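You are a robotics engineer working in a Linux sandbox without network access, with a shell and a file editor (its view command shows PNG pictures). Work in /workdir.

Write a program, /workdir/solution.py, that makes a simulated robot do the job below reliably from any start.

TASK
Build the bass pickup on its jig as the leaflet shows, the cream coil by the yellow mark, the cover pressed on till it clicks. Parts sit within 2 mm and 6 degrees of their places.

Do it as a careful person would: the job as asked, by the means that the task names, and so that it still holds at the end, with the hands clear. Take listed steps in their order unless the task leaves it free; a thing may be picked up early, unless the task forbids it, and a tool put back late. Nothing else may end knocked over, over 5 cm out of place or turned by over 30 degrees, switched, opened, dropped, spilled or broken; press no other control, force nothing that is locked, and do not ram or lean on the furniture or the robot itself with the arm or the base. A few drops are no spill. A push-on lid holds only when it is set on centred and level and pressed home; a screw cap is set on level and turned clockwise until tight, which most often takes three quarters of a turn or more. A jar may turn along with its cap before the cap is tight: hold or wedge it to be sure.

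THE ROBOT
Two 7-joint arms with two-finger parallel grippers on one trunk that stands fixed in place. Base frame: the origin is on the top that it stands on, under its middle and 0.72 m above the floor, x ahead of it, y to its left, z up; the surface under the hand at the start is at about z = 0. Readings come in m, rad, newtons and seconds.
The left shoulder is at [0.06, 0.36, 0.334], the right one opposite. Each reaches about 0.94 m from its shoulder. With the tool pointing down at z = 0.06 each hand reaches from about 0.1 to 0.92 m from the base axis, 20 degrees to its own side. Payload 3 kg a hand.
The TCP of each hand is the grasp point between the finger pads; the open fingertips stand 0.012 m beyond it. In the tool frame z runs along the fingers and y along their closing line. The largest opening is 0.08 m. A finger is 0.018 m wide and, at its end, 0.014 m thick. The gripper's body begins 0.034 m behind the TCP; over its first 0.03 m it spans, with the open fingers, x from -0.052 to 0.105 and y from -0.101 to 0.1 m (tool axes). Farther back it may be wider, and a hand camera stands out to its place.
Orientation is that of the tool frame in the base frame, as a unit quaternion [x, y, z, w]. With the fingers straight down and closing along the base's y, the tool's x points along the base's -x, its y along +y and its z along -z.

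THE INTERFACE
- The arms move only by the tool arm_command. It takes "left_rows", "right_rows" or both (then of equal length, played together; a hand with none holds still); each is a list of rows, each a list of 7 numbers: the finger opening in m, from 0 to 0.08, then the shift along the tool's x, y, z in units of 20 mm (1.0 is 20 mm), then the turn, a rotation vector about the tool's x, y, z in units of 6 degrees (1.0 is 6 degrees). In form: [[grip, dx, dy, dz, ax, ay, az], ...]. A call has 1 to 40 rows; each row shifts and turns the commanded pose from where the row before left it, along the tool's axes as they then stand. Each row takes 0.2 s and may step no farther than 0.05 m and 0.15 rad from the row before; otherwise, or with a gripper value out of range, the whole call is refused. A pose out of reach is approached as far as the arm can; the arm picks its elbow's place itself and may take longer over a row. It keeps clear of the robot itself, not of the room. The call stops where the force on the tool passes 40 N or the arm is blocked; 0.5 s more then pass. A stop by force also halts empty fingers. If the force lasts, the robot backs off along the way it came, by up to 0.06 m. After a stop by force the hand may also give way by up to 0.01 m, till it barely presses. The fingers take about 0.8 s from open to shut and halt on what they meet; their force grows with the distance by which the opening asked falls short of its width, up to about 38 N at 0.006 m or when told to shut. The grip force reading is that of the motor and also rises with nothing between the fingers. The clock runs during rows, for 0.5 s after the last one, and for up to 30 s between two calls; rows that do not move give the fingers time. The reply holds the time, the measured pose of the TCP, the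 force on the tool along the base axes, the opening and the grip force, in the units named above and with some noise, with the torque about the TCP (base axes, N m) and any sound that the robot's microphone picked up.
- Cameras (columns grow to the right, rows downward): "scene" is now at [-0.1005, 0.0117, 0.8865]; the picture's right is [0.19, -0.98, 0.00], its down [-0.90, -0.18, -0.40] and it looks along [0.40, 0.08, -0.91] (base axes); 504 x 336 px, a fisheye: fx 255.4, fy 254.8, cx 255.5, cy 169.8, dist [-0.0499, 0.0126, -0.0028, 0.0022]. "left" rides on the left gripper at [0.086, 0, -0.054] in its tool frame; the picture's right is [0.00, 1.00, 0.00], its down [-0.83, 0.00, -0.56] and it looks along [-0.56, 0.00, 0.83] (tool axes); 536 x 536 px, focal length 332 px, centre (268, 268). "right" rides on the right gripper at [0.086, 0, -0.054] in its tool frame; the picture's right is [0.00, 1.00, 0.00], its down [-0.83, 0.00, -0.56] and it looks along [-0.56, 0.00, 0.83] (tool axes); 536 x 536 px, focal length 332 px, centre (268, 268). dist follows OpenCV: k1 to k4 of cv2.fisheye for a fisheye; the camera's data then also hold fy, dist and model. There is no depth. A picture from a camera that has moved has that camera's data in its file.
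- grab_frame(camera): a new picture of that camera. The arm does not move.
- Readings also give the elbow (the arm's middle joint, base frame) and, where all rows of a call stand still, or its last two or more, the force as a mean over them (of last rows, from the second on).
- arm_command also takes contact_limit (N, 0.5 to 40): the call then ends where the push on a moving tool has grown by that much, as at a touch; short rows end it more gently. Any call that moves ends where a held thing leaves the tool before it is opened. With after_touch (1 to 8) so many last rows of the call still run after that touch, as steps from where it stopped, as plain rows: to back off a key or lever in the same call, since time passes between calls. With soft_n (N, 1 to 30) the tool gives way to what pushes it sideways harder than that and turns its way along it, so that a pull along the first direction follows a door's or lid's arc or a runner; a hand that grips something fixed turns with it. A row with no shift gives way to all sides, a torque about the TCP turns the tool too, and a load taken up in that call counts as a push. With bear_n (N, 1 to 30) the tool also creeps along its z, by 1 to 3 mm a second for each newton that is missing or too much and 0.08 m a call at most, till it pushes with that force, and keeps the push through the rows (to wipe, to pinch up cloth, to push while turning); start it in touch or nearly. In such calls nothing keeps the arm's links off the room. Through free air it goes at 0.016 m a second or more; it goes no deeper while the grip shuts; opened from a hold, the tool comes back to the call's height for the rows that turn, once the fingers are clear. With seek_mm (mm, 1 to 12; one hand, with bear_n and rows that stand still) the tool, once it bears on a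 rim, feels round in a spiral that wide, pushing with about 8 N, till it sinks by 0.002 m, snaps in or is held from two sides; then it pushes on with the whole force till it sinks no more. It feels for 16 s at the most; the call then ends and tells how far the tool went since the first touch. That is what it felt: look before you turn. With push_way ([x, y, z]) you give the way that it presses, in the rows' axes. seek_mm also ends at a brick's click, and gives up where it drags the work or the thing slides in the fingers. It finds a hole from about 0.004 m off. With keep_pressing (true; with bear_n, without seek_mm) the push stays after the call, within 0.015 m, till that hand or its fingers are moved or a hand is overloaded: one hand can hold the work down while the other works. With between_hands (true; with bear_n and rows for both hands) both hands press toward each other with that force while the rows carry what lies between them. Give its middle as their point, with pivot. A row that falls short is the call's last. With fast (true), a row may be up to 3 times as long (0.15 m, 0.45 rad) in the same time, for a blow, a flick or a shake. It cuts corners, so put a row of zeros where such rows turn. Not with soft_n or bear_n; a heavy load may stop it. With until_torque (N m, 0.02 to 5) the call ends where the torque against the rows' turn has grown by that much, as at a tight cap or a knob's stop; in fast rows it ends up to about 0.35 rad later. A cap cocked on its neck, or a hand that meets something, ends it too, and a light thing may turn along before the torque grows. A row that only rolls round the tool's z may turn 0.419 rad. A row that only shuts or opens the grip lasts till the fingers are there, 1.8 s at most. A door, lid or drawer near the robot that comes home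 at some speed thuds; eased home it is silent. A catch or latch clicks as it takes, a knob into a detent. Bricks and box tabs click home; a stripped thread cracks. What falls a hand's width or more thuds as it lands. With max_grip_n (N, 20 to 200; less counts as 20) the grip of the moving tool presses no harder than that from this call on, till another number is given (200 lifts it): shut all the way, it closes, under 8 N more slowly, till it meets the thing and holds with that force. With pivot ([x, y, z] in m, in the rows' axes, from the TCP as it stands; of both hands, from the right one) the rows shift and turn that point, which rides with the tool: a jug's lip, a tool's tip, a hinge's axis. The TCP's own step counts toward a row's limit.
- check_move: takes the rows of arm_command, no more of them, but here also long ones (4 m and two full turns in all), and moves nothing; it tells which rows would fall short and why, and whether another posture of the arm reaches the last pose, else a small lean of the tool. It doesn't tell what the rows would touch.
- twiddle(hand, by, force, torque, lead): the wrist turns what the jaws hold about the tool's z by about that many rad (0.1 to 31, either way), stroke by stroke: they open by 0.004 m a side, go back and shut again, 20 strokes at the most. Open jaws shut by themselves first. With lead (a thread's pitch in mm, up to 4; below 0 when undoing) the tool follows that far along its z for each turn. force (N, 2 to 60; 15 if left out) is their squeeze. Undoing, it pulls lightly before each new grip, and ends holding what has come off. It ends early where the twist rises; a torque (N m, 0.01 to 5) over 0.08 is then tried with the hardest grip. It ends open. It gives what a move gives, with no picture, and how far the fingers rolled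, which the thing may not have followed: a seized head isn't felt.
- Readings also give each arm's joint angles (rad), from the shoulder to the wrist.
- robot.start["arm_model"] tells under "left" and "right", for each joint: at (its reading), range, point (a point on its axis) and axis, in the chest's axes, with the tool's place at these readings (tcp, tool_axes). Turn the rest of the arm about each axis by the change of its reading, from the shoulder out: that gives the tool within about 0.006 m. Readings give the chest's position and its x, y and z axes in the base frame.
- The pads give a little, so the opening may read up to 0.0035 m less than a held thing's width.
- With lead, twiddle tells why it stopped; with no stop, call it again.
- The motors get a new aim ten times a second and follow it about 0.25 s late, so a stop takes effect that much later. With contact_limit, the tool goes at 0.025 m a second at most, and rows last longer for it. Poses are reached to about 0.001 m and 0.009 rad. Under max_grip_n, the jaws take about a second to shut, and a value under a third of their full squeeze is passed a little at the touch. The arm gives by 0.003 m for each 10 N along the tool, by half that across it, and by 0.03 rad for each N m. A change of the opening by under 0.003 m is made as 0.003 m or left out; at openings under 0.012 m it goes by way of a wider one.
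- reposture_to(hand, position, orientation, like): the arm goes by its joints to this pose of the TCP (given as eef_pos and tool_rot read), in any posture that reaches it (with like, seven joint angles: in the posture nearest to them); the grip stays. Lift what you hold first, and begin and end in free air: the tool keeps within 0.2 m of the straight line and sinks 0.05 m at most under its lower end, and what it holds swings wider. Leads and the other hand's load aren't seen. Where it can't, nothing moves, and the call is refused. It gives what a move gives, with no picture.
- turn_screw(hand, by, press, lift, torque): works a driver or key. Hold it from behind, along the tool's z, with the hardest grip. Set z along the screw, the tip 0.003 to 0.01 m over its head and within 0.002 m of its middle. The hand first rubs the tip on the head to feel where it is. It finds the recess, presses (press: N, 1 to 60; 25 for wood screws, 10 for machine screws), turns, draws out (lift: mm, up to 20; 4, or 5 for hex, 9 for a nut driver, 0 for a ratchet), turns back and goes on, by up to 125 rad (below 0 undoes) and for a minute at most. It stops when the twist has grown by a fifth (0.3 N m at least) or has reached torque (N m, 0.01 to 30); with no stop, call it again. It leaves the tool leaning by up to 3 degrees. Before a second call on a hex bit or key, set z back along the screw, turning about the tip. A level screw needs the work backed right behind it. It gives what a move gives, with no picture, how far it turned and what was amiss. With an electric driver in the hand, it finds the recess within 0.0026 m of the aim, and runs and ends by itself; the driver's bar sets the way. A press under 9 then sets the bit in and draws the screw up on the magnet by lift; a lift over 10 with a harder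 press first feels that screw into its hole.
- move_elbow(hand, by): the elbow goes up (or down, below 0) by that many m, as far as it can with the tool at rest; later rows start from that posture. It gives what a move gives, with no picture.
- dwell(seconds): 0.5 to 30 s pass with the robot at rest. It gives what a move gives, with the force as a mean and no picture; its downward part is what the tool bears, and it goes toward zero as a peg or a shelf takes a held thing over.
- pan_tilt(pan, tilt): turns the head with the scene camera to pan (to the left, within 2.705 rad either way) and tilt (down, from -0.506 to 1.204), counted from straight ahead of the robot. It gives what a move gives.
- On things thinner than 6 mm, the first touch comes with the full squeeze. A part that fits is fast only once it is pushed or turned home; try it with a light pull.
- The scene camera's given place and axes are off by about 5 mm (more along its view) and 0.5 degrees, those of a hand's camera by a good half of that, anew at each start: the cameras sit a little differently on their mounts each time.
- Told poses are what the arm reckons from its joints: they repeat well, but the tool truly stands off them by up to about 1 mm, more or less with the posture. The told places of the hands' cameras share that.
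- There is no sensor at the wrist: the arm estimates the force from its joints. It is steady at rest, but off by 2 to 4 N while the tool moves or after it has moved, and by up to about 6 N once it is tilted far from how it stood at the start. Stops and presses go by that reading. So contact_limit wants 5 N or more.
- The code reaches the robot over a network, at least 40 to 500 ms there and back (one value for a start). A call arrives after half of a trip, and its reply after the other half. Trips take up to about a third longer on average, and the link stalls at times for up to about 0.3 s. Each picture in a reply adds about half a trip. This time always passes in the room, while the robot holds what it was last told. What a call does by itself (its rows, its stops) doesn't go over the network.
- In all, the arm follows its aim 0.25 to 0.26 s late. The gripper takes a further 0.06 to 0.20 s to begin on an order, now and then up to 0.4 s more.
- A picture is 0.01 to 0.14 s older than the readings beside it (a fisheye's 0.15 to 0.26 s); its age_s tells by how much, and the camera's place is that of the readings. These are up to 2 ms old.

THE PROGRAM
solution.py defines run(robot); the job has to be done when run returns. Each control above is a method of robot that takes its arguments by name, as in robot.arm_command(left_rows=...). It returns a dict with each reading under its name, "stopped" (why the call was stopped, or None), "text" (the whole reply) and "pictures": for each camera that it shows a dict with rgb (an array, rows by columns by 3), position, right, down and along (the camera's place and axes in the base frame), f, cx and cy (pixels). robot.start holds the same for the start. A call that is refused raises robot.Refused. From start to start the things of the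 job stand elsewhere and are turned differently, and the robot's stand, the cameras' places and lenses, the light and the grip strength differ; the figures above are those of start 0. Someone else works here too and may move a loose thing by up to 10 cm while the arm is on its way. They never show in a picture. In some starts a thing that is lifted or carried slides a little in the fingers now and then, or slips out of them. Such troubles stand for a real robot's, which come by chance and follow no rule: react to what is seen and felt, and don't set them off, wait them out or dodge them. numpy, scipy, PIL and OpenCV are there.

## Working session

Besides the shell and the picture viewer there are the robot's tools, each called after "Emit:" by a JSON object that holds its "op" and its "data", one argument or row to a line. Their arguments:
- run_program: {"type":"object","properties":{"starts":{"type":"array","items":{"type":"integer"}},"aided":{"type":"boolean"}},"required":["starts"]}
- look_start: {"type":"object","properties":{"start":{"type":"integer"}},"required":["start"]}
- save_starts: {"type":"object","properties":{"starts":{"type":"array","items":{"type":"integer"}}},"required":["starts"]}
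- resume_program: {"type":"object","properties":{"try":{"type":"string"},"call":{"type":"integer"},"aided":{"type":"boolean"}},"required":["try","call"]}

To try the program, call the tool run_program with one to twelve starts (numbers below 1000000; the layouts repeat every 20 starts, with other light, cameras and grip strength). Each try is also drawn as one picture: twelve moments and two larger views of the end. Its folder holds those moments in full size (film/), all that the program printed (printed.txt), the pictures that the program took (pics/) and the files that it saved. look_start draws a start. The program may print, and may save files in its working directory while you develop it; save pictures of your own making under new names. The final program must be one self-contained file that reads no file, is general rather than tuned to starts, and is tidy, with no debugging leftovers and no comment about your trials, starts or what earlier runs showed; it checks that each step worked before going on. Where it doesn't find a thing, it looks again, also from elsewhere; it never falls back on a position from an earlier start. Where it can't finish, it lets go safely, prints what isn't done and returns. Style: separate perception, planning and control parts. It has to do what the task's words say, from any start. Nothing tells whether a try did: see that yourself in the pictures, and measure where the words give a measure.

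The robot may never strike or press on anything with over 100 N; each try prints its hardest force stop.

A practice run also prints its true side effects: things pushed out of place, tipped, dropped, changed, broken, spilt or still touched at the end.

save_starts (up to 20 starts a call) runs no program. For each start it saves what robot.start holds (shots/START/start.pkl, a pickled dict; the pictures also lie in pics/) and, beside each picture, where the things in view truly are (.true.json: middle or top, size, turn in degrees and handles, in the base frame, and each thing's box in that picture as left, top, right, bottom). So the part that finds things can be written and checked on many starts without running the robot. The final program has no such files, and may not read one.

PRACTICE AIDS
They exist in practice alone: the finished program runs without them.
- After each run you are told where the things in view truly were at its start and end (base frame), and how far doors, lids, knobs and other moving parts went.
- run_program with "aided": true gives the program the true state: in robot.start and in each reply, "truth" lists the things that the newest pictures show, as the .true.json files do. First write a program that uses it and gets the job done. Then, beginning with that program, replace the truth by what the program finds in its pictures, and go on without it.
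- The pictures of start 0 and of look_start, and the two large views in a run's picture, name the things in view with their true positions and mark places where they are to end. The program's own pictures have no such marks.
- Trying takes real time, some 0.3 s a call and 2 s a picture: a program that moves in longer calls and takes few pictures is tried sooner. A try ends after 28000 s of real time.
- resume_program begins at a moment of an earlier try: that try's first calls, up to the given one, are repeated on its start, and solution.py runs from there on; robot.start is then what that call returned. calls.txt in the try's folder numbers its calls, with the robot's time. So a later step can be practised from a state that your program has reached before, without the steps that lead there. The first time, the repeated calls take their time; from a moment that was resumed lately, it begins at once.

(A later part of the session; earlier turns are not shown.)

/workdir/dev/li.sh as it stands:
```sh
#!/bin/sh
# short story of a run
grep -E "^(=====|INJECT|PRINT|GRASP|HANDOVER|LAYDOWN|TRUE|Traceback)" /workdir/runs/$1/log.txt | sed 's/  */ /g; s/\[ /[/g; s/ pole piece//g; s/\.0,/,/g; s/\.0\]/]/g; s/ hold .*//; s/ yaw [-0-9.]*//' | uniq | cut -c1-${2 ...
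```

```bash
cd /workdir; for s in 0 7 11 13 14 19; do echo "--- $s"; sh dev/li.sh 037_start$s 200 | sed 's/ err \[[^]]*\]//; s/ cost.*//; s/base //; s/ coil//; s/PRINT Setback: //; s/GRASP/G/' | grep -v "slipped\|=====\|TRUE\|ferrite" | sed 's/ \[[^]]*\] s[0-9.]* tilt//; s/to the //' | tr '\n' ';'; echo; done; grep -h -B2 -A2 "passes 40\|passed 40\|40 N" runs/037_start{11,14,19}/log.txt | grep -v "PIC\|every row" | sed 's/  */ /g' | cut -c1-260
```

```text
--- 0
G right plate 0.0/0 jig;INJECT flip;HANDOVER;the right arm can't change its posture.;LAYDOWN;G right plate 0.0/0 jig;G right cream 0.0/0 jig;INJECT cream 5;G right cream 0.0/0 jig;G right red 0.0/0 jig;PRINT The pickup is built.;
--- 7
G right plate 0.1/0 jig;INJECT flip;HANDOVER;the right arm can't change its posture.;LAYDOWN;the plate is not where it was.;G right plate 0.1/0 jig;G right cream 0.0/0 jig;INJECT cream 4;G right cream 0.0/0 jig;INJECT cream 5;G right cream 8.5/8 jig;the red needs another grasp.;G right red 1.0/0 jig;INJECT red 0;G right red 0.0/0 jig;INJECT red 10;the red has something in the fingers' way.;PRINT Stopped: no red is to be seen anywhere.;PRINT Not done: red.;
--- 11
G right plate 0.1/0 jig;INJECT flip;HANDOVER;the right arm can't change its posture.;LAYDOWN;G right plate 0.0/0 jig;G right cream 0.0/0 jig;INJECT cream 7;G right cream 87.3/88 table;LAYDOWN;INJECT cream 12;G right cream 0.0/0 jig;INJECT cream 5;G right cream 0.0/0 jig;G right red 0.0/0 jig;INJECT red 3;G right red 0.0/0 jig;INJECT red 3;G right red 0.0/0 jig;PRINT The pickup is built.;
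--- 13
G right plate 0.0/0 jig;INJECT flip;HANDOVER;the right arm can't change its posture.;LAYDOWN;G right plate 0.0/0 jig;G right cream 0.0/0 jig;INJECT cream 1;G right cream 0.0/0 jig;INJECT cream 2;G right cream 0.0/0 jig;INJECT cream 2;G right cream 0.1/0 jig;G right red 12.3/12 jig;INJECT red 1;G right red 90.0/90 table;LAYDOWN;INJECT red 3;G right red 83.0/83 table;INJECT red 3;G right red 0.0/0 jig;PRINT The pickup is built.;
--- 14
G right plate 0.1/0 jig;INJECT flip;HANDOVER;the right arm can't change its posture.;LAYDOWN;G right plate 0.0/0 jig;LAYDOWN;G right plate 0.0/0 jig;the cream needs another grasp.;G right cream 25.8/26 table;LAYDOWN;INJECT cream 5;G right cream 0.0/0 jig;G right red 0.0/0 jig;INJECT red 5;G right red 0.0/0 table;LAYDOWN;INJECT red 2;G right red 16.6/15 jig;INJECT red 1;G right red 0.0/0 jig;PRINT The pickup is built.;
--- 19
G right plate 0.0/0 jig;INJECT flip;HANDOVER;the right arm can't change its posture.;LAYDOWN;G right plate 0.0/0 jig;G right cream 0.0/0 jig;INJECT cream 3;G right cream 0.0/0 jig;INJECT cream 3;G right cream 1.7/0 jig;INJECT cream 0;G right red 17.5/18 table;LAYDOWN;INJECT red 3;G right red 0.0/0 jig;PRINT The pickup is built.;
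SECOND True 0.69 [ 0.14 0.02 -0.03 -0. 0. -0.01] err [-0.6 0. -0.6] yaw -0.0 tilt 0.0/0
 #143 arm_c r t=265.4 [360.3 -60.3 12. ] F [-1.0, 0.8, 0.4] gap 61.9 0.2 {'contact_limit': 8.0} q [0.68, 0.42, 0.06, 2.59, -0.19, 0.13, 0.92] stopped in row 13 (right hand): the force on the tool passed its limit at 40 N (the readin stops so far: 1, the hardes
GRASP right base plate [360.4 -60. -0.6] s0.65 err [-0.6 0. -0.6] yaw -0.0 tilt 0.0/0 to the jig cost 1.0 open 62.0 pitch 0 hold [ 0. 0. 12.] head 1
 #144 arm_c r t=267.2 [360.2 -60.3 12. ] F [-0.95, 1.12, -0.1] gap 47.1 33.8 q [0.69, 0.42, 0.06, 2.59, -0.19, 0.13, 0.92] stops so far: 1, the hardest at 40 N e [-0.1, 0.0, 0.0, -0.0, 0.0, -0.1]
 #145 arm_c r t=268.9 [360. -60.7 95.3] F [-0.2, 0.2, -2.2] gap 47.1 34.1 q [0.6, 0.15, 0.17, 2.65, -0.08, 0.35, 0.83] stops so far: 1, the hardest at 40 N e [-0.3, -0.4, 0.3, 0.0, 0.0, 0.0]
 #147 arm_c r t=272.7 [239.9 19.6 75.4] F [-0.3, 1.1, -1.2] gap 47.1 33.5 q [0.64, 0.22, 0.42, 2.65, -0.32, 0.3, -0.21] stops so far: 1, the hardest at 40 N e [0.3, -0.1, -0.2, 0.2, -0.1, 0.3]
 #148 dwell stops so far: 1, the hardest at 40 N e [0.1, -0.5, 0.1, 0.2, -0.1, -0.2]
INHAND 0.57 0.58 [-0.35 -0.07 -0.24 0.01 -0.14 0.02] slid [-0.23 -0.05 -0.35 0.04 -0.23 -0.01] err [-0.2 0. -1.1] yaw 0.3 tilt 0.4/0
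JIGCHECK True 0.73 [-0.86 -0.01 -0.02] err [-0.4 0.1 -0.7] yaw 0.1 tilt 0.0/0
 #150 arm_c r t=275.3 [239.8 20.4 75.6] F [-0.7, 0.0, -0.8] gap 47.1 33.7 q [0.63, 0.23, 0.43, 2.64, -0.3, 0.32, -0.22] stops so far: 1, the hardest at 40 N e [0.3, 0.0, -0.2, -0.4, 0.2, 0.2]
 #151 arm_c r t=281.0 [239.3 20.5 33.5] F [-0.8, -0.5, 3.5] gap 47.1 34.1 {'contact_limit': 8.0} q [0.74, 0.37, 0.29, 2.6, -0.46, 0.22, -0.11] stops so far: 1, the hardest at 40 N e [-0.2, 0.1, 2.0, -0.7, 0.1, 0.2]
 #152 arm_c r t=282.0 [239.2 20.7 34.3] F [0.3, -0.1, -0.1] gap 47.1 33.3 q [0.74, 0.36, 0.29, 2.6, -0.46, 0.22, -0.1] stops so far: 1, the hardest at 40 N e [-0.3, 0.3, 0.1, -0.4, 0.2, 0.2]
 #153 arm_c r t=283.5 [239.3 20.7 34.4] F [0.17, 0.29, 0.47] gap 55.9 0.0 q [0.74, 0.36, 0.29, 2.6, -0.46, 0.22, -0.1] stops so far: 1, the hardest at 40 N e [-0.2, 0.3, 0.2, -0.4, 0.2, 0.2]
 #154 arm_c r t=286.2 [239.9 20.9 43.5] F [-1.0, 0.0, -0.5] gap 55.9 0.1 q [0.72, 0.34, 0.32, 2.61, -0.43, 0.24, -0.12] stops so far: 1, the hardest at 40 N e [0.4, 0.5, 0.3, -0.4, 0.2, 0.2]
 #155 arm_c r t=287.8 [239. 20.7 95.2] F [-0.4, 1.1, 0.0] gap 55.9 0.0 q [0.59, 0.16, 0.5, 2.65, -0.21, 0.36, -0.29] stops so far: 1, the hardest at 40 N e [-0.5, 0.3, 0.2, -0.4, 0.2, 0.2]
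 #157 arm_c r t=289.4 [239.7 40.8 101.7] F [-0.54, 0.22, -1.19] gap 80.1 0.0 q [0.61, 0.18, 0.5, 2.59, -0.21, 0.4, -0.27] stops so far: 1, the hardest at 40 N e [0.2, 0.7, 0.7, -0.4, 0.2, 0.3]
 #158 dwell stops so far: 1, the hardest at 40 N e [0.2, 0.7, 0.7, -0.4, 0.2, 0.3]
 #161 arm_c r t=293.9 [257.3 30.3 100.8] F [-0.34, 0.5, -0.93] gap 80.1 0.0 q [0.73, 0.16, 0.34, 2.61, -0.15, 0.38, 0.68] stops so far: 1, the hardest at 40 N e [0.4, 0.1, -0.2, -0.2, -0.3, -0.3]
 #162 dwell stops so far: 1, the hardest at 40 N e [0.4, 0.1, -0.2, -0.2, -0.3, -0.3]
JIGCHECK True 0.7 [ 0.06 -0.17 0.03] err [-0.5 0.1 -0.7] yaw 0.1 tilt 0.0/0
--
===== ferrite bar [ 0. 0. 22.]
 #165 arm_c r t=298.8 [238.3 178. 99.1] F [-0.11, 0.92, -0.08] gap 25.5 0.0 q [0.74, 0.48, 0.5, 2.14, -0.41, 0.6, -0.15] stops so far: 1, the hardest at 40 N e [0.3, -0.2, -0.9, 0.2, 0.0, 0.1]
 #166 dwell stops so far: 1, the hardest at 40 N e [0.3, -0.3, -0.9, 0.2, 0.0, 0.2]
SECOND True 0.7 [ 0.09 -0.26 -0.43 0. 0. -0.07] err [-0.8 0.3 -0.5] yaw -0.3 tilt 0.0/0
 #168 arm_c r t=303.6 [238.5 178.9 60.1] F [0.4, 1.3, -0.3] gap 25.5 0.0 {'contact_limit': 8.0} q [0.78, 0.58, 0.45, 2.12, -0.47, 0.54, -0.12] stops so far: 1, the hardest at 40 N e [0.3, 0.6, 0.6, -0.3, 0.1, 0.0]
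 #169 dwell stops so far: 1, the hardest at 40 N e [0.3, 0.5, 0.6, -0.3, -0.1, 0.0]
SECOND True 0.74 [ 0.01 -0.25 -0.17 0. 0. 0.13] err [-0.5 0.4 -0.6] yaw -0.2 tilt 0.0/0
 #171 arm_c r t=308.5 [238.3 178.9 29.3] F [0.4, 0.8, -0.5] gap 25.5 0.0 {'contact_limit': 8.0} q [0.82, 0.65, 0.4, 2.09, -0.52, 0.5, -0.09] stops so far: 1, the hardest at 40 N e [-0.2, 0.5, -0.1, -0.0, 0.1, -0.1]
GRASP right ferrite bar [238.5 178.4 15.4] s0.64 err [-0.5 0.4 -0.6] yaw -0.2 tilt 0.0/0 to the jig cost 0.1 open 26.0 pitch 0 hold [ 0. 0. 14.] head 97
 #172 arm_c r t=310.1 [238.2 179. 29.3] F [0.37, 0.84, -0.34] gap 11.2 34.1 q [0.82, 0.65, 0.4, 2.09, -0.52, 0.5, -0.09] stops so far: 1, the hardest at 40 N e [-0.3, 0.6, -0.1, -0.0, 0.1, -0.1]
 #173 arm_c r t=311.6 [238. 178.4 94.2] F [-1.2, -0.2, -1.1] gap 11.2 34.5 q [0.74, 0.5, 0.49, 2.14, -0.42, 0.6, -0.16] stops so far: 1, the hardest at 40 N e [-0.5, 0.0, -0.8, -0.0, 0.1, -0.1]
 #175 arm_c r t=314.0 [238.9 20.9 76.8] F [-0.1, 0.9, 0.4] gap 11.2 34.0 q [0.57, 0.23, 0.49, 2.64, -0.37, 0.32, -0.18] stops so far: 1, the hardest at 40 N e [-0.6, 0.1, -0.1, 0.1, 0.1, -0.2]
 #176 dwell stops so far: 1, the hardest at 40 N e [-0.5, 0.2, 0.1, 0.1, 0.1, -0.2]
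INHAND 0.91 0.91 [ 0.12 -0.07 0.04 0.01 -0.06 0.02] slid [ 0.08 -0.06 0.07 -0.03 -0.04 -0.01] err [-0.9 0.4 -0.9] yaw 0.3 tilt 0.1/0
JIGCHECK True 0.69 [-0.57 0.02 0.45] err [-0.5 0.3 -0.7] yaw 0.2 tilt 0.0/0
 #178 arm_c r t=316.6 [240.2 20.5 76.6] F [0.2, 1.7, 0.4] gap 11.2 34.2 q [0.56, 0.23, 0.49, 2.64, -0.37, 0.32, -0.18] stops so far: 1, the hardest at 40 N e [0.7, -0.3, -0.3, 0.1, 0.1, -0.1]
 #179 arm_c r t=322.3 [240. 21.1 38. ] F [0.0, 0.6, -0.2] gap 11.2 33.6 {'contact_limit': 8.0} q [0.68, 0.36, 0.34, 2.59, -0.54, 0.24, -0.05] stopped in row 24 (right hand): the force on the tool changed by as much as was asked; the stops so far: 1, the hardes
 #180 arm_c r t=323.9 [239.8 20.8 95.4] F [1.2, 0.5, -0.4] gap 11.2 34.2 q [0.52, 0.17, 0.56, 2.65, -0.27, 0.36, -0.25] stops so far: 1, the hardest at 40 N e [-0.2, -0.3, 0.4, -0.0, 0.0, 0.2]
 #182 arm_c r t=325.4 [239.4 20.8 76.1] F [-0.5, 0.4, 1.5] gap 11.2 34.6 q [0.56, 0.24, 0.5, 2.64, -0.38, 0.32, -0.16] stops so far: 1, the hardest at 40 N e [-0.1, -0.0, -0.8, 0.1, 0.1, 0.4]
 #183 dwell stops so far: 1, the hardest at 40 N e [0.1, -0.0, -0.5, 0.1, 0.1, 0.4]
INHAND 0.91 0.91 [ 0.12 -0.02 -0.05 -0.01 0.46 -0.05] slid [-0.12 0.01 0.14 -0.03 0.59 -0. ] err [-0.3 0.4 -0.5] yaw -0.2 tilt 0.4/1
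JIGCHECK True 0.74 [ 0.14 0.26 -0.03] err [-0.4 0.2 -0.7] yaw 0.2 tilt 0.0/0
 #185 arm_c r t=328.0 [239.5 20.6 77.6] F [0.1, 0.0, -1.2] gap 11.2 34.1 q [0.55, 0.23, 0.5, 2.64, -0.37, 0.31, -0.18] stops so far: 1, the hardest at 40 N e [-0.0, 0.0, 0.6, 0.2, 0.1, -0.1]
 #186 arm_c r t=333.6 [239.1 20.4 35.5] F [0.5, 1.0, 0.2] gap 11.2 33.9 {'contact_limit': 8.0} q [0.69, 0.37, 0.33, 2.6, -0.56, 0.22, -0.03] stops so far: 1, the hardest at 40 N e [-0.4, -0.2, 0.9, 0.2, 0.1, -0.1]
 #187 arm_c r t=334.5 [239.1 20.2 36.6] F [-0.1, 0.4, -0.5] gap 11.2 33.5 q [0.68, 0.36, 0.34, 2.6, -0.56, 0.22, -0.03] stops so far: 1, the hardest at 40 N e [-0.4, -0.4, 0.4, 0.2, 0.1, -0.1]
 #188 arm_c r t=335.8 [238.9 20.3 36.4] F [-0.07, 0.92, -0.45] gap 14.3 0.0 q [0.67, 0.37, 0.35, 2.6, -0.55, 0.22, -0.04] stops so far: 1, the hardest at 40 N e [-0.6, -0.3, 0.2, -0.1, 0.0, -0.1]
 #189 arm_c r t=341.3 [239.2 20.2 45.3] F [0.4, 1.6, 0.1] gap 14.3 0.2 q [0.64, 0.34, 0.38, 2.61, -0.52, 0.24, -0.07] stops so far: 1, the hardest at 40 N e [-0.3, -0.4, 0.1, -0.1, 0.0, -0.1]
 #190 arm_c r t=342.7 [238.5 19.8 95.3] F [-0.5, 0.6, -0.8] gap 14.3 0.1 q [0.48, 0.17, 0.59, 2.66, -0.26, 0.35, -0.26] stops so far: 1, the hardest at 40 N e [-1.0, -0.8, 0.3, -0.1, 0.0, -0.1]
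 #192 arm_c r t=344.4 [238.7 39.9 101. ] F [-0.11, 1.32, -0.89] gap 80.1 0.1 q [0.51, 0.19, 0.59, 2.6, -0.27, 0.4, -0.23] stops so far: 1, the hardest at 40 N e [-0.8, -0.3, 0.0, -0.2, -0.1, -0.1]
 #193 dwell stops so far: 1, the hardest at 40 N e [-0.8, -0.3, 0.0, -0.2, -0.1, -0.1]
 #196 arm_c r t=348.9 [257.2 30.5 101.2] F [0.33, 0.36, 0.2] gap 80.1 0.1 q [0.65, 0.17, 0.42, 2.61, -0.2, 0.38, 0.72] stops so far: 1, the hardest at 40 N e [0.3, 0.2, 0.2, 0.1, -0.3, -0.0]
 #197 dwell stops so far: 1, the hardest at 40 N e [0.3, 0.2, 0.1, 0.1, -0.3, -0.0]
JIGCHECK True 0.73 [ 0.42 -0.34 -0.11] err [-0.5 0.1 -0.7] yaw 0.2 tilt 0.0/0
SEAT ferrite bar (np.float64(0.59), array([ 1.7 , -0.46, -0.58, 1.26, 0.6 , 0.47])) [-0.37 0.56 0.49] err [-0.5 1.1 -0.2] yaw 0.2 tilt 0.0/0
 #199 arm_c r t=352.8 [257.2 30.5 101.1] F [0.34, 0.26, 0.32] gap 0.0 26.3 q [0.65, 0.17, 0.42, 2.61, -0.2, 0.38, 0.72] stops so far: 1, the hardest at 40 N e [0.0, 0.0, 0.0, 0.0, 0.0, 0.0]
 #201 arm_c r t=355.7 [239.7 0.6 75. ] F [-0.5, 0.7, 0.6] gap 0.0 26.6 q [0.53, 0.2, 0.5, 2.7, -0.36, 0.28, -0.21] stops so far: 1, the hardest at 40 N e [0.1, 0.5, 0.2, 0.2, 0.0, -0.1]
 #202 arm_c r t=364.7 [239.4 -0.4 40.1] F [0.1, 2.0, 0.6] gap 0.0 25.7 {'contact_limit': 8.0} q [0.65, 0.32, 0.34, 2.66, -0.55, 0.2, -0.06] stopped in row 40 (right hand): the force on the tool changed by as much as was asked; the stops so far: 1, the hardest 
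 #203 arm_c r t=366.3 [239.2 -0.1 94.6] F [0.4, 0.4, -1.4] gap 0.0 26.7 q [0.46, 0.13, 0.6, 2.71, -0.22, 0.33, -0.3] stops so far: 1, the hardest at 40 N e [-0.2, 0.3, -0.4, 0.0, 0.0, 0.2]
 #205 arm_c r t=368.0 [239.9 41. 100.9] F [-0.09, 0.96, -0.01] gap 79.8 0.1 q [0.52, 0.19, 0.58, 2.59, -0.28, 0.4, -0.22] stops so far: 1, the hardest at 40 N e [0.5, 0.9, -0.1, -0.0, 0.2, -0.1]
 #206 dwell stops so far: 1, the hardest at 40 N e [0.5, 0.9, -0.1, -0.0, 0.2, -0.1]
 #209 arm_c r t=372.6 [256.6 29.8 100.8] F [-0.68, 0.95, -0.14] gap 79.8 0.0 q [0.65, 0.17, 0.42, 2.61, -0.18, 0.39, 0.71] stops so far: 1, the hardest at 40 N e [-0.2, -0.4, -0.2, -0.1, 0.2, 0.6]
 #210 dwell stops so far: 1, the hardest at 40 N e [-0.3, -0.4, -0.2, -0.1, 0.2, 0.4]
JIGCHECK True 0.73 [ 0.04 0.01 -0.03] err [-0.5 0.1 -0.7] yaw 0.2 tilt 0.0/0
--
===== cream coil [ 0. -12. 28.]
 #213 arm_c r t=377.7 [307.8 305. 96. ] F [-0.22, 0.7, 0.27] gap 37.7 0.0 q [0.81, 0.86, 0.5, 1.51, -0.49, 0.89, -0.21] stops so far: 1, the hardest at 40 N e [-0.8, -0.2, 1.0, 0.1, -0.2, -0.1]
 #214 dwell stops so far: 1, the hardest at 40 N e [-0.8, -0.2, 1.0, 0.0, -0.3, 0.0]
SECOND True 0.81 [-0.69 -0.15 0.05 -0. -0. 0.09] err [-1.1 -0.4 -0.5] yaw -0.2 tilt 0.0/0
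 #216 arm_c r t=382.7 [309.2 304.5 52.3] F [0.0, -0.3, -0.5] gap 37.7 0.0 {'contact_limit': 8.0} q [0.84, 0.94, 0.47, 1.48, -0.51, 0.85, -0.2] stops so far: 1, the hardest at 40 N e [0.4, -0.0, 0.3, -0.0, 0.2, 0.1]
 #217 dwell stops so far: 1, the hardest at 40 N e [0.4, -0.0, 0.2, -0.0, 0.2, 0.1]
SECOND True 0.55 [-0.13 -0.19 0.12 -0. -0. -0.01] err [-0.9 -0.6 -0.4] yaw -0.3 tilt 0.0/0
 #219 arm_c r t=387.7 [309.2 304.3 22.2] F [-0.8, 0.4, -0.5] gap 37.7 0.2 {'contact_limit': 8.0} q [0.85, 1.0, 0.45, 1.46, -0.53, 0.81, -0.2] stops so far: 1, the hardest at 40 N e [0.1, -0.1, 0.1, 0.1, -0.0, -0.2]
GRASP right cream coil [309.1 304.4 8.1] s0.84 err [-0.9 -0.6 -0.4] yaw -0.3 tilt 0.0/0 to the jig cost 0.1 open 37.5 pitch 0 hold [ 0. 0. 14.] head 97
 #220 arm_c r t=389.4 [309.3 304.3 22.2] F [-0.78, 0.35, -0.52] gap 22.6 33.9 q [0.85, 1.0, 0.45, 1.46, -0.53, 0.81, -0.2] stops so far: 1, the hardest at 40 N e [0.2, -0.1, 0.1, 0.1, -0.0, -0.2]
 #221 arm_c r t=391.1 [309.2 304.1 95.1] F [-1.4, 1.8, -1.6] gap 22.6 34.0 q [0.82, 0.86, 0.5, 1.51, -0.48, 0.9, -0.22] stops so far: 1, the hardest at 40 N e [0.1, -0.3, 0.1, -0.1, -0.1, -0.2]
INJECT cream coil 7
 #223 arm_c r t=394.1 [228.8 19.3 76.8] F [-0.5, 0.9, 1.2] gap 30.7 0.1 q [0.49, 0.23, 0.57, 2.65, -0.42, 0.31, -0.12] stops so far: 1, the hardest at 40 N
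 #224 arm_c r t=395.0 [229.4 18.7 96.5] F [0.6, 0.9, -0.9] gap 30.7 0.1 q [0.43, 0.16, 0.67, 2.67, -0.29, 0.35, -0.22] stops so far: 1, the hardest at 40 N
 #225 arm_c r t=396.8 [229. 18.9 96.4] F [0.24, 0.26, -0.56] gap 0.0 27.0 q [0.43, 0.16, 0.66, 2.67, -0.29, 0.36, -0.22] stops so far: 1, the hardest at 40 N
PRINT Setback: the cream coil slipped out of the fingers.
SURVEY (array([0.2691, 0.0691]), array([0.12, 0.13]))
 #227 arm_c r t=398.9 [269.3 69.1 157.6] F [0.25, 0.85, -0.24] gap 79.6 0.1 q [0.47, 0.21, 0.67, 2.32, -0.28, 0.87, -0.22] stops so far: 1, the hardest at 40 N e [0.2, 0.0, 0.6, -0.3, -0.1, 0.3]
 #228 dwell stops so far: 1, the hardest at 40 N e [0.2, 0.0, 0.6, -0.1, -0.1, 0.3]
 #231 arm_c r t=404.3 [268.8 69.6 156.5] F [-0.32, 1.95, 0.06] gap 79.6 0.0 q [0.51, 0.16, 0.56, 2.4, 0.15, 0.72, 0.95] stops so far: 1, the hardest at 40 N e [-0.3, 0.5, -0.5, 0.2, -0.1, -0.2]
 #232 dwell stops so far: 1, the hardest at 40 N e [-0.2, 0.4, -0.5, 0.2, -0.1, -0.2]
 #235 arm_c r t=411.2 [268.4 69.2 156.5] F [-1.1, -1.3, 0.1] gap 79.6 0.0 q [0.36, 0.15, 0.78, 2.44, -0.52, 0.68, -1.06] stops so far: 1, the hardest at 40 N e [-0.7, 0.0, -0.4, -0.0, 0.0, -0.1]
< truncated lines 101-667 >
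... -96, 19]t0s0.88 go
TRUE [([280.0, 79.0, 35.0], -90.0, 0)]
 #288 arm_c r t=550.7 [277. 78.3 111.6] F [-0.75, 0.06, 0.45] gap 37.1 0.0 q [0.51, 0.28, 0.57, 2.43, -0.42, 0.49, -0.14] stops so far: 1, the hardest at 40 N e [-1.1, -0.1, 0.9, -0.0, 0.2, 0.4]
 #289 dwell stops so far: 1, the hardest at 40 N e [-1.1, -0.0, 1.0, -0.0, 0.2, 0.4]
SECOND True 0.78 [-0.43 0.02 1.21 1.17 -0.58 0.05] err [ 0. -1.1 -0.5] yaw 0.6 tilt 1.7/0
 #291 arm_c r t=555.8 [279.1 77.3 71.4] F [-0.2, -0.8, 0.6] gap 37.1 0.1 {'contact_limit': 8.0} q [0.56, 0.39, 0.49, 2.41, -0.53, 0.41, -0.08] stops so far: 1, the hardest at 40 N e [0.1, -0.3, -0.6, 0.1, 0.2, -0.0]
 #292 dwell stops so far: 1, the hardest at 40 N e [0.1, -0.3, -0.6, 0.1, 0.2, -0.0]
SECOND True 0.67 [ 0.04 -0. -0.24 0. -0. -0.03] err [ 0. -1.1 -0.7] yaw 0.6 tilt 1.7/0
 #294 arm_c r t=561.2 [279.8 77.6 42.4] F [-1.9, -1.2, 1.0] gap 37.1 0.1 {'contact_limit': 8.0} q [0.61, 0.47, 0.41, 2.39, -0.61, 0.35, -0.02] stops so far: 1, the hardest at 40 N e [-0.0, -0.2, 0.6, 0.1, -0.3, -0.0]
GRASP right cream coil [280.2 78. 27.8] s0.83 err [ 0. -1.1 -0.7] yaw 0.6 tilt 1.7/0 to the jig cost 0.0 open 37.5 pitch 0 hold [ 0. 0. 14.] head 91
 #295 arm_c r t=563.1 [279.9 77.6 42.4] F [-1.81, -1.21, 1.07] gap 22.8 30.1 q [0.61, 0.47, 0.41, 2.39, -0.61, 0.35, -0.02] stops so far: 1, the hardest at 40 N e [0.1, -0.2, 0.6, 0.1, -0.3, -0.0]
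 #296 arm_c r t=564.7 [279.8 77.2 95.3] F [-0.3, 0.9, -1.3] gap 22.8 30.2 q [0.5, 0.33, 0.55, 2.43, -0.45, 0.44, -0.14] stops so far: 1, the hardest at 40 N e [-0.0, -0.6, 0.3, 0.1, -0.3, -0.0]
 #298 arm_c r t=566.5 [278.5 69.2 78. ] F [-1.0, -1.1, 0.7] gap 22.8 30.1 q [0.5, 0.37, 0.54, 2.44, -0.46, 0.42, -0.15] stops so far: 1, the hardest at 40 N e [0.6, -0.4, 0.4, -0.1, -0.1, -0.2]
 #299 dwell stops so far: 1, the hardest at 40 N e [0.7, -0.4, 0.5, 0.0, -0.0, -0.2]
INHAND 0.48 0.48 [ 0.3 -0.09 -0.13 0.04 0.08 -0.03] slid [ 0.44 -0.11 -0.21 -0.02 0.02 -0.04] err [-0.3 -0.2 -0.1] yaw 0.3 tilt 0.2/2
JIGCHECK True 0.7 [-0.86 0.22 0.25] err [-0.1 0.1 -0.8] yaw 0.2 tilt 0.0/0
INJECT cream coil 0
 #301 arm_c r t=569.9 [277.7 69.4 77.8] F [-0.45, -1.31, -0.22] gap 30.8 0.1 q [0.5, 0.36, 0.54, 2.44, -0.46, 0.42, -0.15] stops so far: 1, the hardest at 40 N
 #302 arm_c r t=570.9 [277.3 69.2 96.8] F [-0.7, 0.0, -0.7] gap 30.8 0.1 q [0.46, 0.31, 0.59, 2.45, -0.39, 0.45, -0.2] stops so far: 1, the hardest at 40 N
 #303 arm_c r t=572.6 [277.3 69.2 97.1] F [-0.31, -0.35, -0.43] gap 0.0 23.4 q [0.46, 0.31, 0.59, 2.45, -0.39, 0.45, -0.2] stops so far: 1, the hardest at 40 N
PRINT Setback: the cream coil slipped out of the fingers.
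SURVEY (array([0.278 , 0.0697]), array([0.12, 0.13]))
 #305 arm_c r t=574.6 [277.6 69.8 157.8] F [-0.6, 0.29, -0.23] gap 80.1 0.1 q [0.47, 0.22, 0.65, 2.31, -0.29, 0.87, -0.24] stops so far: 1, the hardest at 40 N e [-0.4, 0.1, 0.8, -0.1, -0.1, -0.0]
 #306 dwell stops so far: 1, the hardest at 40 N e [-0.3, -0.0, 0.8, -0.1, -0.1, -0.0]
 #309 arm_c r t=580.6 [278.1 69.9 156. ] F [-1.75, -0.44, 0.77] gap 80.1 0.1 q [0.51, 0.17, 0.55, 2.38, 0.15, 0.72, 0.94] stops so far: 1, the hardest at 40 N e [0.1, 0.2, -1.0, -0.1, -0.1, -0.0]
 #310 dwell stops so far: 1, the hardest at 40 N e [0.1, 0.2, -1.0, -0.1, -0.1, -0.0]
 #313 arm_c r t=587.8 [277.7 69.6 156.6] F [-1.5, -0.6, -1.1] gap 80.1 0.0 q [0.42, 0.16, 0.72, 2.42, -0.51, 0.69, -1.08] stops so far: 1, the hardest at 40 N e [-0.3, -0.2, -0.2, -0.0, 0.2, -0.3]
 #314 arm_c r t=589.8 [277.6 69.1 156.4] F [-1.03, -0.92, -0.11] gap 80.1 0.1 q [0.35, 0.12, 0.75, 2.5, -0.56, 0.52, -1.55] stops so far: 1, the hardest at 40 N e [-0.4, -0.6, -0.6, 0.1, 0.2, 0.1]
 #315 dwell stops so far: 1, the hardest at 40 N e [-0.4, -0.6, -0.6, 0.1, 0.2, 0.1]
 #318 arm_c r t=595.8 [278.2 150.3 156.2] F [-1.17, -1.62, 0.0] gap 80.1 0.0 q [0.61, 0.43, 0.61, 2.02, -0.38, 1.0, -0.14] stops so far: 1, the hardest at 40 N e [0.2, 0.6, -0.8, -0.3, 0.3, -0.5]
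 #319 dwell stops so far: 1, the hardest at 40 N e [0.1, 0.6, -0.7, -0.3, 0.3, -0.5]
STOCK pole b[270, -165, 0]t0s0.71 coil b[301, 304, 0]t0s0.72 cover[207, -236, 8]t8s0.62 red co[390, 224, 6]t18s0.78 cream [277, 70, 28]t1s0.86 silver[315, -215, 19]t0s1.10 silver[339, -145, 11]t0s1.05 silver[200, -154, 11]t0s1.00 silver[224, -96, 19]t0s0.88 go
TRUE [([277.0, 70.0, 35.0], -90.0, 0)]
 #322 arm_c r t=612.4 [289.5 89.9 101.3] F [-0.44, 0.91, 0.61] gap 80.1 0.2 q [0.47, 0.35, 0.58, 2.37, -0.41, 0.5, -0.18] stops so far: 1, the hardest at 40 N e [-0.3, -0.2, 0.3, 0.2, -0.2, 0.1]
 #323 dwell stops so far: 1, the hardest at 40 N e [-0.3, -0.2, 0.2, 0.2, -0.1, 0.1]
 #326 arm_c r t=617.5 [307.5 80.1 100.8] F [-2.88, 0.74, 0.29] gap 80.1 0.1 q [0.64, 0.32, 0.39, 2.38, -0.26, 0.48, 0.72] stops so far: 1, the hardest at 40 N e [0.3, -0.1, -0.2, -0.1, -0.0, 0.1]
 #327 dwell stops so far: 1, the hardest at 40 N e [0.3, 0.0, -0.2, -0.1, -0.0, 0.1]
JIGCHECK True 0.68 [ 0.44 -0.09 -0.13] err [-0.1 -0. -0.8] yaw 0.2 tilt 0.0/0
SEAT cream coil (np.float64(0.7), array([-0.22, -0.27, -0.93, 2.67, 0.76, 0.06])) [0.74 0.48 0.68] err [ 0.9 -0.1 -0.8] yaw 0.2 tilt 0.0/0
 #329 arm_c r t=621.5 [307.5 80.1 100.7] F [-2.96, 0.74, 0.34] gap 0.0 21.7 q [0.64, 0.32, 0.39, 2.38, -0.26, 0.48, 0.72] stops so far: 1, the hardest at 40 N e [0.0, -0.1, -0.1, 0.0, 0.0, 0.0]
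 #331 arm_c r t=624.7 [277.7 69.8 87.8] F [-0.1, -1.0, 1.2] gap 0.0 22.0 q [0.48, 0.34, 0.56, 2.44, -0.42, 0.45, -0.17] stops so far: 1, the hardest at 40 N e [-0.2, -0.1, 0.1, -0.2, -0.0, 0.1]
 #332 arm_c r t=633.6 [277.9 70.1 53.3] F [-0.7, -2.7, 7.0] gap 0.0 22.0 {'contact_limit': 8.0} q [0.55, 0.44, 0.47, 2.41, -0.53, 0.38, -0.09] stops so far: 1, the hardest at 40 N e [0.0, 0.2, 3.6, -0.2, -0.0, 0.2]
 #333 arm_c r t=635.1 [277.9 70.2 53.3] F [-1.1, -3.5, 9.8] gap 0.0 22.9 {'contact_limit': 8.0} q [0.55, 0.44, 0.47, 2.41, -0.53, 0.39, -0.09] stops so far: 1, the hardest at 40 N e [0.0, 0.3, 3.6, -0.2, -0.0, 0.2]
 #334 arm_c r t=636.7 [277.7 70.2 95.7] F [-1.2, -1.3, 0.2] gap 0.0 21.9 q [0.46, 0.32, 0.58, 2.44, -0.39, 0.46, -0.19] stops so far: 1, the hardest at 40 N e [-0.2, 0.3, 0.7, -0.2, -0.0, 0.2]
 #336 arm_c r t=638.5 [289.8 90.2 101.8] F [-2.33, -1.64, 0.75] gap 73.8 2.3 q [0.48, 0.35, 0.58, 2.36, -0.39, 0.52, -0.2] stops so far: 1, the hardest at 40 N e [-0.0, 0.2, 0.8, -0.2, 0.2, 0.1]
 #337 dwell stops so far: 1, the hardest at 40 N e [-0.1, 0.1, 0.6, -0.2, 0.1, 0.1]
 #340 arm_c r t=643.7 [307.5 79.6 100.6] F [-1.07, -0.04, -0.56] gap 79.7 0.0 q [0.65, 0.32, 0.38, 2.38, -0.26, 0.48, 0.72] stops so far: 1, the hardest at 40 N e [0.3, -0.4, -0.4, 0.1, -0.1, -0.1]
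 #341 dwell stops so far: 1, the hardest at 40 N e [0.2, -0.3, -0.4, 0.1, -0.1, -0.2]
JIGCHECK True 0.68 [ 0.2 -0.08 -0.05] err [-0.1 -0.1 -0.8] yaw 0.2 tilt 0.0/0
--
===== red coil [ 0. 12. 28.]
 #344 arm_c r t=649.4 [398.1 222.7 95.7] F [-1.49, -0.92, 0.49] gap 37.7 0.1 q [0.5, 0.82, 0.61, 1.65, -0.37, 0.87, -0.48] stops so far: 1, the hardest at 40 N e [-0.1, -0.1, 0.7, 0.2, -0.1, 0.2]
 #345 dwell stops so far: 1, the hardest at 40 N e [-0.1, -0.2, 0.7, 0.2, -0.1, 0.2]
SECOND True 0.83 [-0.68 -0.02 0.08 -0.41 -0.02 0.03] err [-0.2 -0.5 0.1] yaw -0.1 tilt 17.8/18
 #347 arm_c r t=654.5 [397.6 222.8 51.4] F [-1.6, 0.6, 2.1] gap 37.7 0.1 {'contact_limit': 8.0} q [0.52, 0.91, 0.59, 1.62, -0.42, 0.82, -0.47] stops so far: 1, the hardest at 40 N e [-0.4, 0.8, -0.7, -0.3, 0.0, -0.2]
 #348 dwell stops so far: 1, the hardest at 40 N e [-0.4, 0.8, -0.5, -0.3, 0.0, -0.2]
SECOND True 0.79 [ 0.17 -0.29 -0.43 -0.32 -0.19 -0.09] err [-0.1 -0.3 -0.4] yaw -0.2 tilt 17.5/18
 #350 arm_c r t=659.9 [392.8 222.9 22.1] F [-0.1, -0.3, 2.0] gap 37.7 0.1 {'contact_limit': 8.0} q [0.55, 0.96, 0.55, 1.62, -0.44, 0.77, -0.45] stops so far: 1, the hardest at 40 N e [-0.6, -0.4, 0.1, -0.0, 0.1, 0.2]
GRASP right red coil [389.9 223.8 5.4] s0.78 err [-0.1 -0.3 -0.4] yaw -0.2 tilt 17.5/18 to the table cost 5.1 open 37.5 pitch 0 hold [ 0. 0. 17.] head 97
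 #351 arm_c r t=661.7 [392.8 222.9 22.1] F [-0.05, -0.45, 2.12] gap 23.6 29.9 q [0.55, 0.96, 0.55, 1.62, -0.44, 0.77, -0.45] stops so far: 1, the hardest at 40 N e [-0.6, -0.4, 0.1, -0.1, 0.2, 0.1]
 #352 arm_c r t=663.6 [392.7 222.2 95.2] F [0.0, -1.0, -0.6] gap 23.6 29.9 q [0.5, 0.82, 0.62, 1.67, -0.39, 0.85, -0.46] stops so far: 1, the hardest at 40 N e [-0.7, -1.1, 0.2, 0.1, 0.0, 0.3]
LAYDOWN
INJECT red coil 3
 #354 arm_c r t=666.4 [418.9 -0.4 95.3] F [-1.4, 0.5, 0.1] gap 31.6 0.1 q [0.18, 0.38, 0.56, 2.35, -0.42, 0.5, -0.48] stops so far: 1, the hardest at 40 N
 #355 arm_c r t=667.6 [419.5 -0.8 115.2] F [-1.0, -0.1, -1.4] gap 31.6 0.1 q [0.15, 0.32, 0.61, 2.36, -0.36, 0.54, -0.53] stops so far: 1, the hardest at 40 N
 #356 arm_c r t=669.5 [418.3 -0.8 115.4] F [-0.38, -1.09, -0.51] gap 0.0 23.4 q [0.15, 0.32, 0.61, 2.36, -0.36, 0.54, -0.53] stops so far: 1, the hardest at 40 N
PRINT Setback: the red coil slipped out of the fingers.
SURVEY (array([0.4052, 0.0495]), array([0.12, 0.13]))
 #358 arm_c r t=671.5 [405.4 49.2 157.3] F [-1.46, -1.21, -0.04] gap 79.9 0.1 q [0.31, 0.35, 0.61, 2.13, -0.41, 0.93, -0.38] stops so far: 1, the hardest at 40 N e [0.2, -0.3, 0.3, 0.1, -0.1, 0.0]
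 #359 dwell stops so far: 1, the hardest at 40 N e [0.1, -0.3, 0.3, 0.1, -0.1, 0.0]
 #362 arm_c r t=677.6 [405.8 49.6 156.8] F [-0.95, -0.21, 0.75] gap 79.9 0.1 q [0.38, 0.32, 0.46, 2.16, 0.02, 0.84, 0.82] stops so far: 1, the hardest at 40 N e [0.6, 0.1, -0.2, 0.1, -0.1, 0.2]
 #363 dwell stops so far: 1, the hardest at 40 N e [0.6, 0.1, -0.3, 0.1, -0.1, 0.1]
 #366 arm_c r t=684.8 [406. 49.4 157.1] F [-1.1, -1.9, 0.6] gap 79.9 0.0 q [0.18, 0.31, 0.73, 2.26, -0.65, 0.72, -1.23] stops so far: 1, the hardest at 40 N e [0.7, -0.1, 0.1, -0.0, -0.1, -0.2]
 #367 arm_c r t=686.8 [405.9 49.5 157.5] F [-0.42, -0.31, 0.03] gap 79.9 0.1 q [0.07, 0.3, 0.8, 2.32, -0.71, 0.58, -1.71] stops so far: 1, the hardest at 40 N e [0.7, 0.0, 0.5, 0.1, -0.1, 0.2]
 #368 dwell stops so far: 1, the hardest at 40 N e [0.7, 0.0, 0.5, 0.1, -0.1, 0.2]
 #371 arm_c r t=692.8 [404.9 129.4 157. ] F [-0.99, -0.85, -0.41] gap 79.9 0.0 q [0.48, 0.53, 0.56, 1.86, -0.45, 1.05, -0.3] stops so far: 1, the hardest at 40 N e [-0.3, -0.1, 0.0, 0.2, -0.1, 0.0]
 #372 dwell stops so far: 1, the hardest at 40 N e [-0.2, -0.2, 0.0, 0.2, -0.2, -0.1]
 #375 arm_c r t=697.6 [365.4 9.8 156.8] F [-2.14, 0.81, 0.61] gap 79.9 0.0 q [0.34, 0.21, 0.53, 2.3, -0.11, 0.88, 0.18] stops so far: 1, the hardest at 40 N e [0.2, 0.3, -0.2, 0.2, 0.3, 0.1]
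 #376 dwell stops so far: 1, the hardest at 40 N e [0.2, 0.4, -0.3, 0.2, 0.3, 0.1]
STOCK pole b[270, -166, 0]t0s0.74 coil b[301, 303, 0]t0s0.83 cover[207, -236, 8]t8s0.62 red co[397, 71, 0]t0s0.88 silver[315, -215, 19]t0s1.10 silver[339, -145, 11]t0s1.05 silver[200, -154, 11]t0s1.00 silver[224, -96, 19]t0s0.88 gold p[217, -45, 19]t0s1.04 gol
TRUE [([398.0, 71.0, 7.0], -95.0, 0)]
 #379 arm_c r t=716.5 [396.7 71.6 95.6] F [-1.34, -0.82, 0.28] gap 37.7 0.0 q [0.32, 0.47, 0.56, 2.21, -0.44, 0.57, -0.27] stops so far: 1, the hardest at 40 N e [-0.6, 0.3, 0.6, -0.3, -0.2, -0.0]
 #380 dwell stops so far: 1, the hardest at 40 N e [-0.6, 0.3, 0.7, -0.3, -0.2, 0.1]
SECOND True 0.87 [ 0.46 0.2 0.04 0. -0. 0. ] err [-0.5 -0.2 -0.5] yaw 0.0 tilt 0.0/0
 #382 arm_c r t=721.8 [397.9 71. 47. ] F [-0.4, -1.5, 2.1] gap 37.7 0.0 {'contact_limit': 8.0} q [0.4, 0.58, 0.46, 2.18, -0.55, 0.49, -0.2] stops so far: 1, the hardest at 40 N e [0.4, 0.2, 0.0, 0.1, -0.1, 0.1]
 #383 dwell stops so far: 1, the hardest at 40 N e [0.3, 0.1, 0.0, 0.1, -0.1, 0.1]
SECOND True 0.75 [-0.07 0.03 -0.45 0. -0. -0.06] err [-0.5 -0.1 -1. ] yaw -0.0 tilt 0.0/0
 #385 arm_c r t=727.2 [398. 70.9 16.8] F [-0.9, -0.1, 1.4] gap 37.7 0.0 {'contact_limit': 8.0} q [0.44, 0.65, 0.41, 2.15, -0.6, 0.44, -0.17] stops so far: 1, the hardest at 40 N e [0.5, 0.0, 0.3, 0.1, -0.1, -0.6]
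GRASP right red coil [397.5 70.9 -0.5] s0.88 err [-0.5 -0.1 -1. ] yaw -0.0 tilt 0.0/0 to the jig cost 0.1 open 37.5 pitch 0 hold [ 0. 0. 17.] head 85
 #386 arm_c r t=729.0 [398. 70.8 16.7] F [-0.83, -0.07, 1.42] gap 22.8 30.0 q [0.44, 0.65, 0.41, 2.15, -0.6, 0.44, -0.17] stops so far: 1, the hardest at 40 N e [0.5, -0.1, 0.2, 0.1, -0.1, -0.4]
 #387 arm_c r t=730.9 [397.8 70.5 94.8] F [-1.8, -0.2, -1.7] gap 22.8 29.9 q [0.33, 0.47, 0.55, 2.21, -0.45, 0.57, -0.27] stops so far: 1, the hardest at 40 N e [0.3, -0.4, -0.2, 0.1, -0.1, -0.4]
 #389 arm_c r t=733.1 [301.8 69.5 80.3] F [-0.6, -1.0, 0.5] gap 22.8 29.5 q [0.42, 0.39, 0.58, 2.4, -0.5, 0.46, -0.17] stops so far: 1, the hardest at 40 N e [-0.1, -0.4, 0.1, 0.2, 0.1, -0.5]
 #390 dwell stops so far: 1, the hardest at 40 N e [-0.1, -0.6, 0.1, 0.1, 0.2, -0.4]
INHAND 0.54 0.58 [-0.25 -0.03 -0.18 -0.01 -0.37 -0.05] slid [ 0.91 -0.17 -1.11 0.02 -0.89 -0. ] err [-0.2 -1. -0.5] yaw 0.6 tilt 0.3/0
JIGCHECK True 0.71 [ 0.05 -0.15 0. ] err [-0.2 -0.1 -0.8] yaw 0.2 tilt 0.0/0
 #392 arm_c r t=736.1 [302.1 70.5 80.2] F [-1.5, -1.1, 1.1] gap 22.8 29.8 q [0.42, 0.4, 0.58, 2.39, -0.5, 0.46, -0.16] stops so far: 1, the hardest at 40 N e [0.3, 0.2, -0.1, 0.1, -0.2, 0.1]
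 #393 arm_c r t=740.1 [301.7 70.1 53.3] F [-1.2, -1.3, 4.7] gap 22.8 30.9 {'contact_limit': 8.0} q [0.48, 0.47, 0.51, 2.37, -0.57, 0.42, -0.1] stops so far: 1, the hardest at 40 N e [-0.1, -0.2, 0.5, 0.0, -0.3, 0.1]
 #394 arm_c r t=741.1 [301.7 70.1 53.3] F [-0.9, -0.7, 3.2] gap 22.8 30.4 q [0.48, 0.47, 0.51, 2.37, -0.57, 0.42, -0.1] stops so far: 1, the hardest at 40 N e [-0.1, -0.2, -0.7, 0.1, -0.2, 0.1]
 #395 arm_c r t=742.8 [301.8 70.2 53.4] F [-1.54, -0.44, 2.5] gap 30.8 0.2 q [0.48, 0.47, 0.51, 2.37, -0.57, 0.42, -0.1] stops so far: 1, the hardest at 40 N e [0.0, -0.1, -0.6, 0.1, -0.2, 0.1]
 #396 arm_c r t=745.6 [302. 70.1 62.5] F [-1.0, -0.2, -0.3] gap 30.8 0.1 q [0.46, 0.44, 0.53, 2.38, -0.55, 0.43, -0.12] stops so far: 1, the hardest at 40 N e [0.2, -0.2, -0.5, 0.1, -0.2, 0.1]
 #397 arm_c r t=747.0 [301.9 70.6 95. ] F [-0.4, -0.4, -0.8] gap 30.8 0.0 q [0.39, 0.36, 0.61, 2.4, -0.45, 0.49, -0.19] stops so far: 1, the hardest at 40 N e [0.1, 0.3, 0.0, 0.2, -0.3, 0.1]
 #399 arm_c r t=748.8 [290. 89.9 100.7] F [-1.27, -0.11, 0.16] gap 80.1 0.0 q [0.43, 0.37, 0.62, 2.36, -0.44, 0.52, -0.16] stops so far: 1, the hardest at 40 N e [0.2, 0.0, -0.3, 0.0, 0.0, 0.0]
 #400 dwell stops so far: 1, the hardest at 40 N e [0.2, -0.1, -0.2, 0.0, 0.0, 0.0]
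 #403 arm_c r t=754.0 [306.8 80.2 100.6] F [-1.58, 0.67, 0.31] gap 80.1 0.0 q [0.6, 0.32, 0.43, 2.38, -0.28, 0.48, 0.73] stops so far: 1, the hardest at 40 N e [-0.3, 0.3, -0.4, -0.2, -0.1, 0.1]
 #404 dwell stops so far: 1, the hardest at 40 N e [-0.2, 0.2, -0.4, -0.2, -0.1, -0.1]
JIGCHECK True 0.67 [ 0.23 -0.04 -0.06] err [-0.2 -0.2 -0.8] yaw 0.2 tilt 0.0/0
SEAT red coil (np.float64(0.71), array([-0.73, 0.6 , -1.03, 0.41, 0.77, 0.06])) [-0.3 3.88 1.74] err [-0.2 -1.2 -0.8] yaw 0.2 tilt 0.0/0
 #406 arm_c r t=757.6 [306.7 79.9 169.4] F [-1.4, 0.3, -1.7] gap 80.1 0.0 q [0.54, 0.15, 0.52, 2.38, -0.12, 0.64, 0.61] stops so far: 1, the hardest at 40 N e [-0.2, -0.2, -0.6, 0.0, 0.0, 0.0]
PRINT The pickup is built.
cpu 125.68529806299999 calls 406
```

```bash
cd /workdir && ls && wc -l src/*.py && ls runs | tail -15 && grep -h REFUSED runs/037_start0/log.txt | cut -c1-400 | head
```

```text
data
dev
pics
runs
shots
solution.py
src
start0
truth.py
  132 src/a_geometry.py
  168 src/b_parts.py
  225 src/c_vision.py
  396 src/d_finding.py
   64 src/e_kinematics.py
  395 src/f_planning.py
  110 src/g_control.py
  523 src/h_task.py
 2013 total
036_start13
036_start14
036_start15
036_start16
036_start19
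036_start2
036_start6
036_start7
036_start9
037_start0
037_start11
037_start13
037_start14
037_start19
037_start7
  #111 reposture_to REFUSED it found no way there; nothing moved
```

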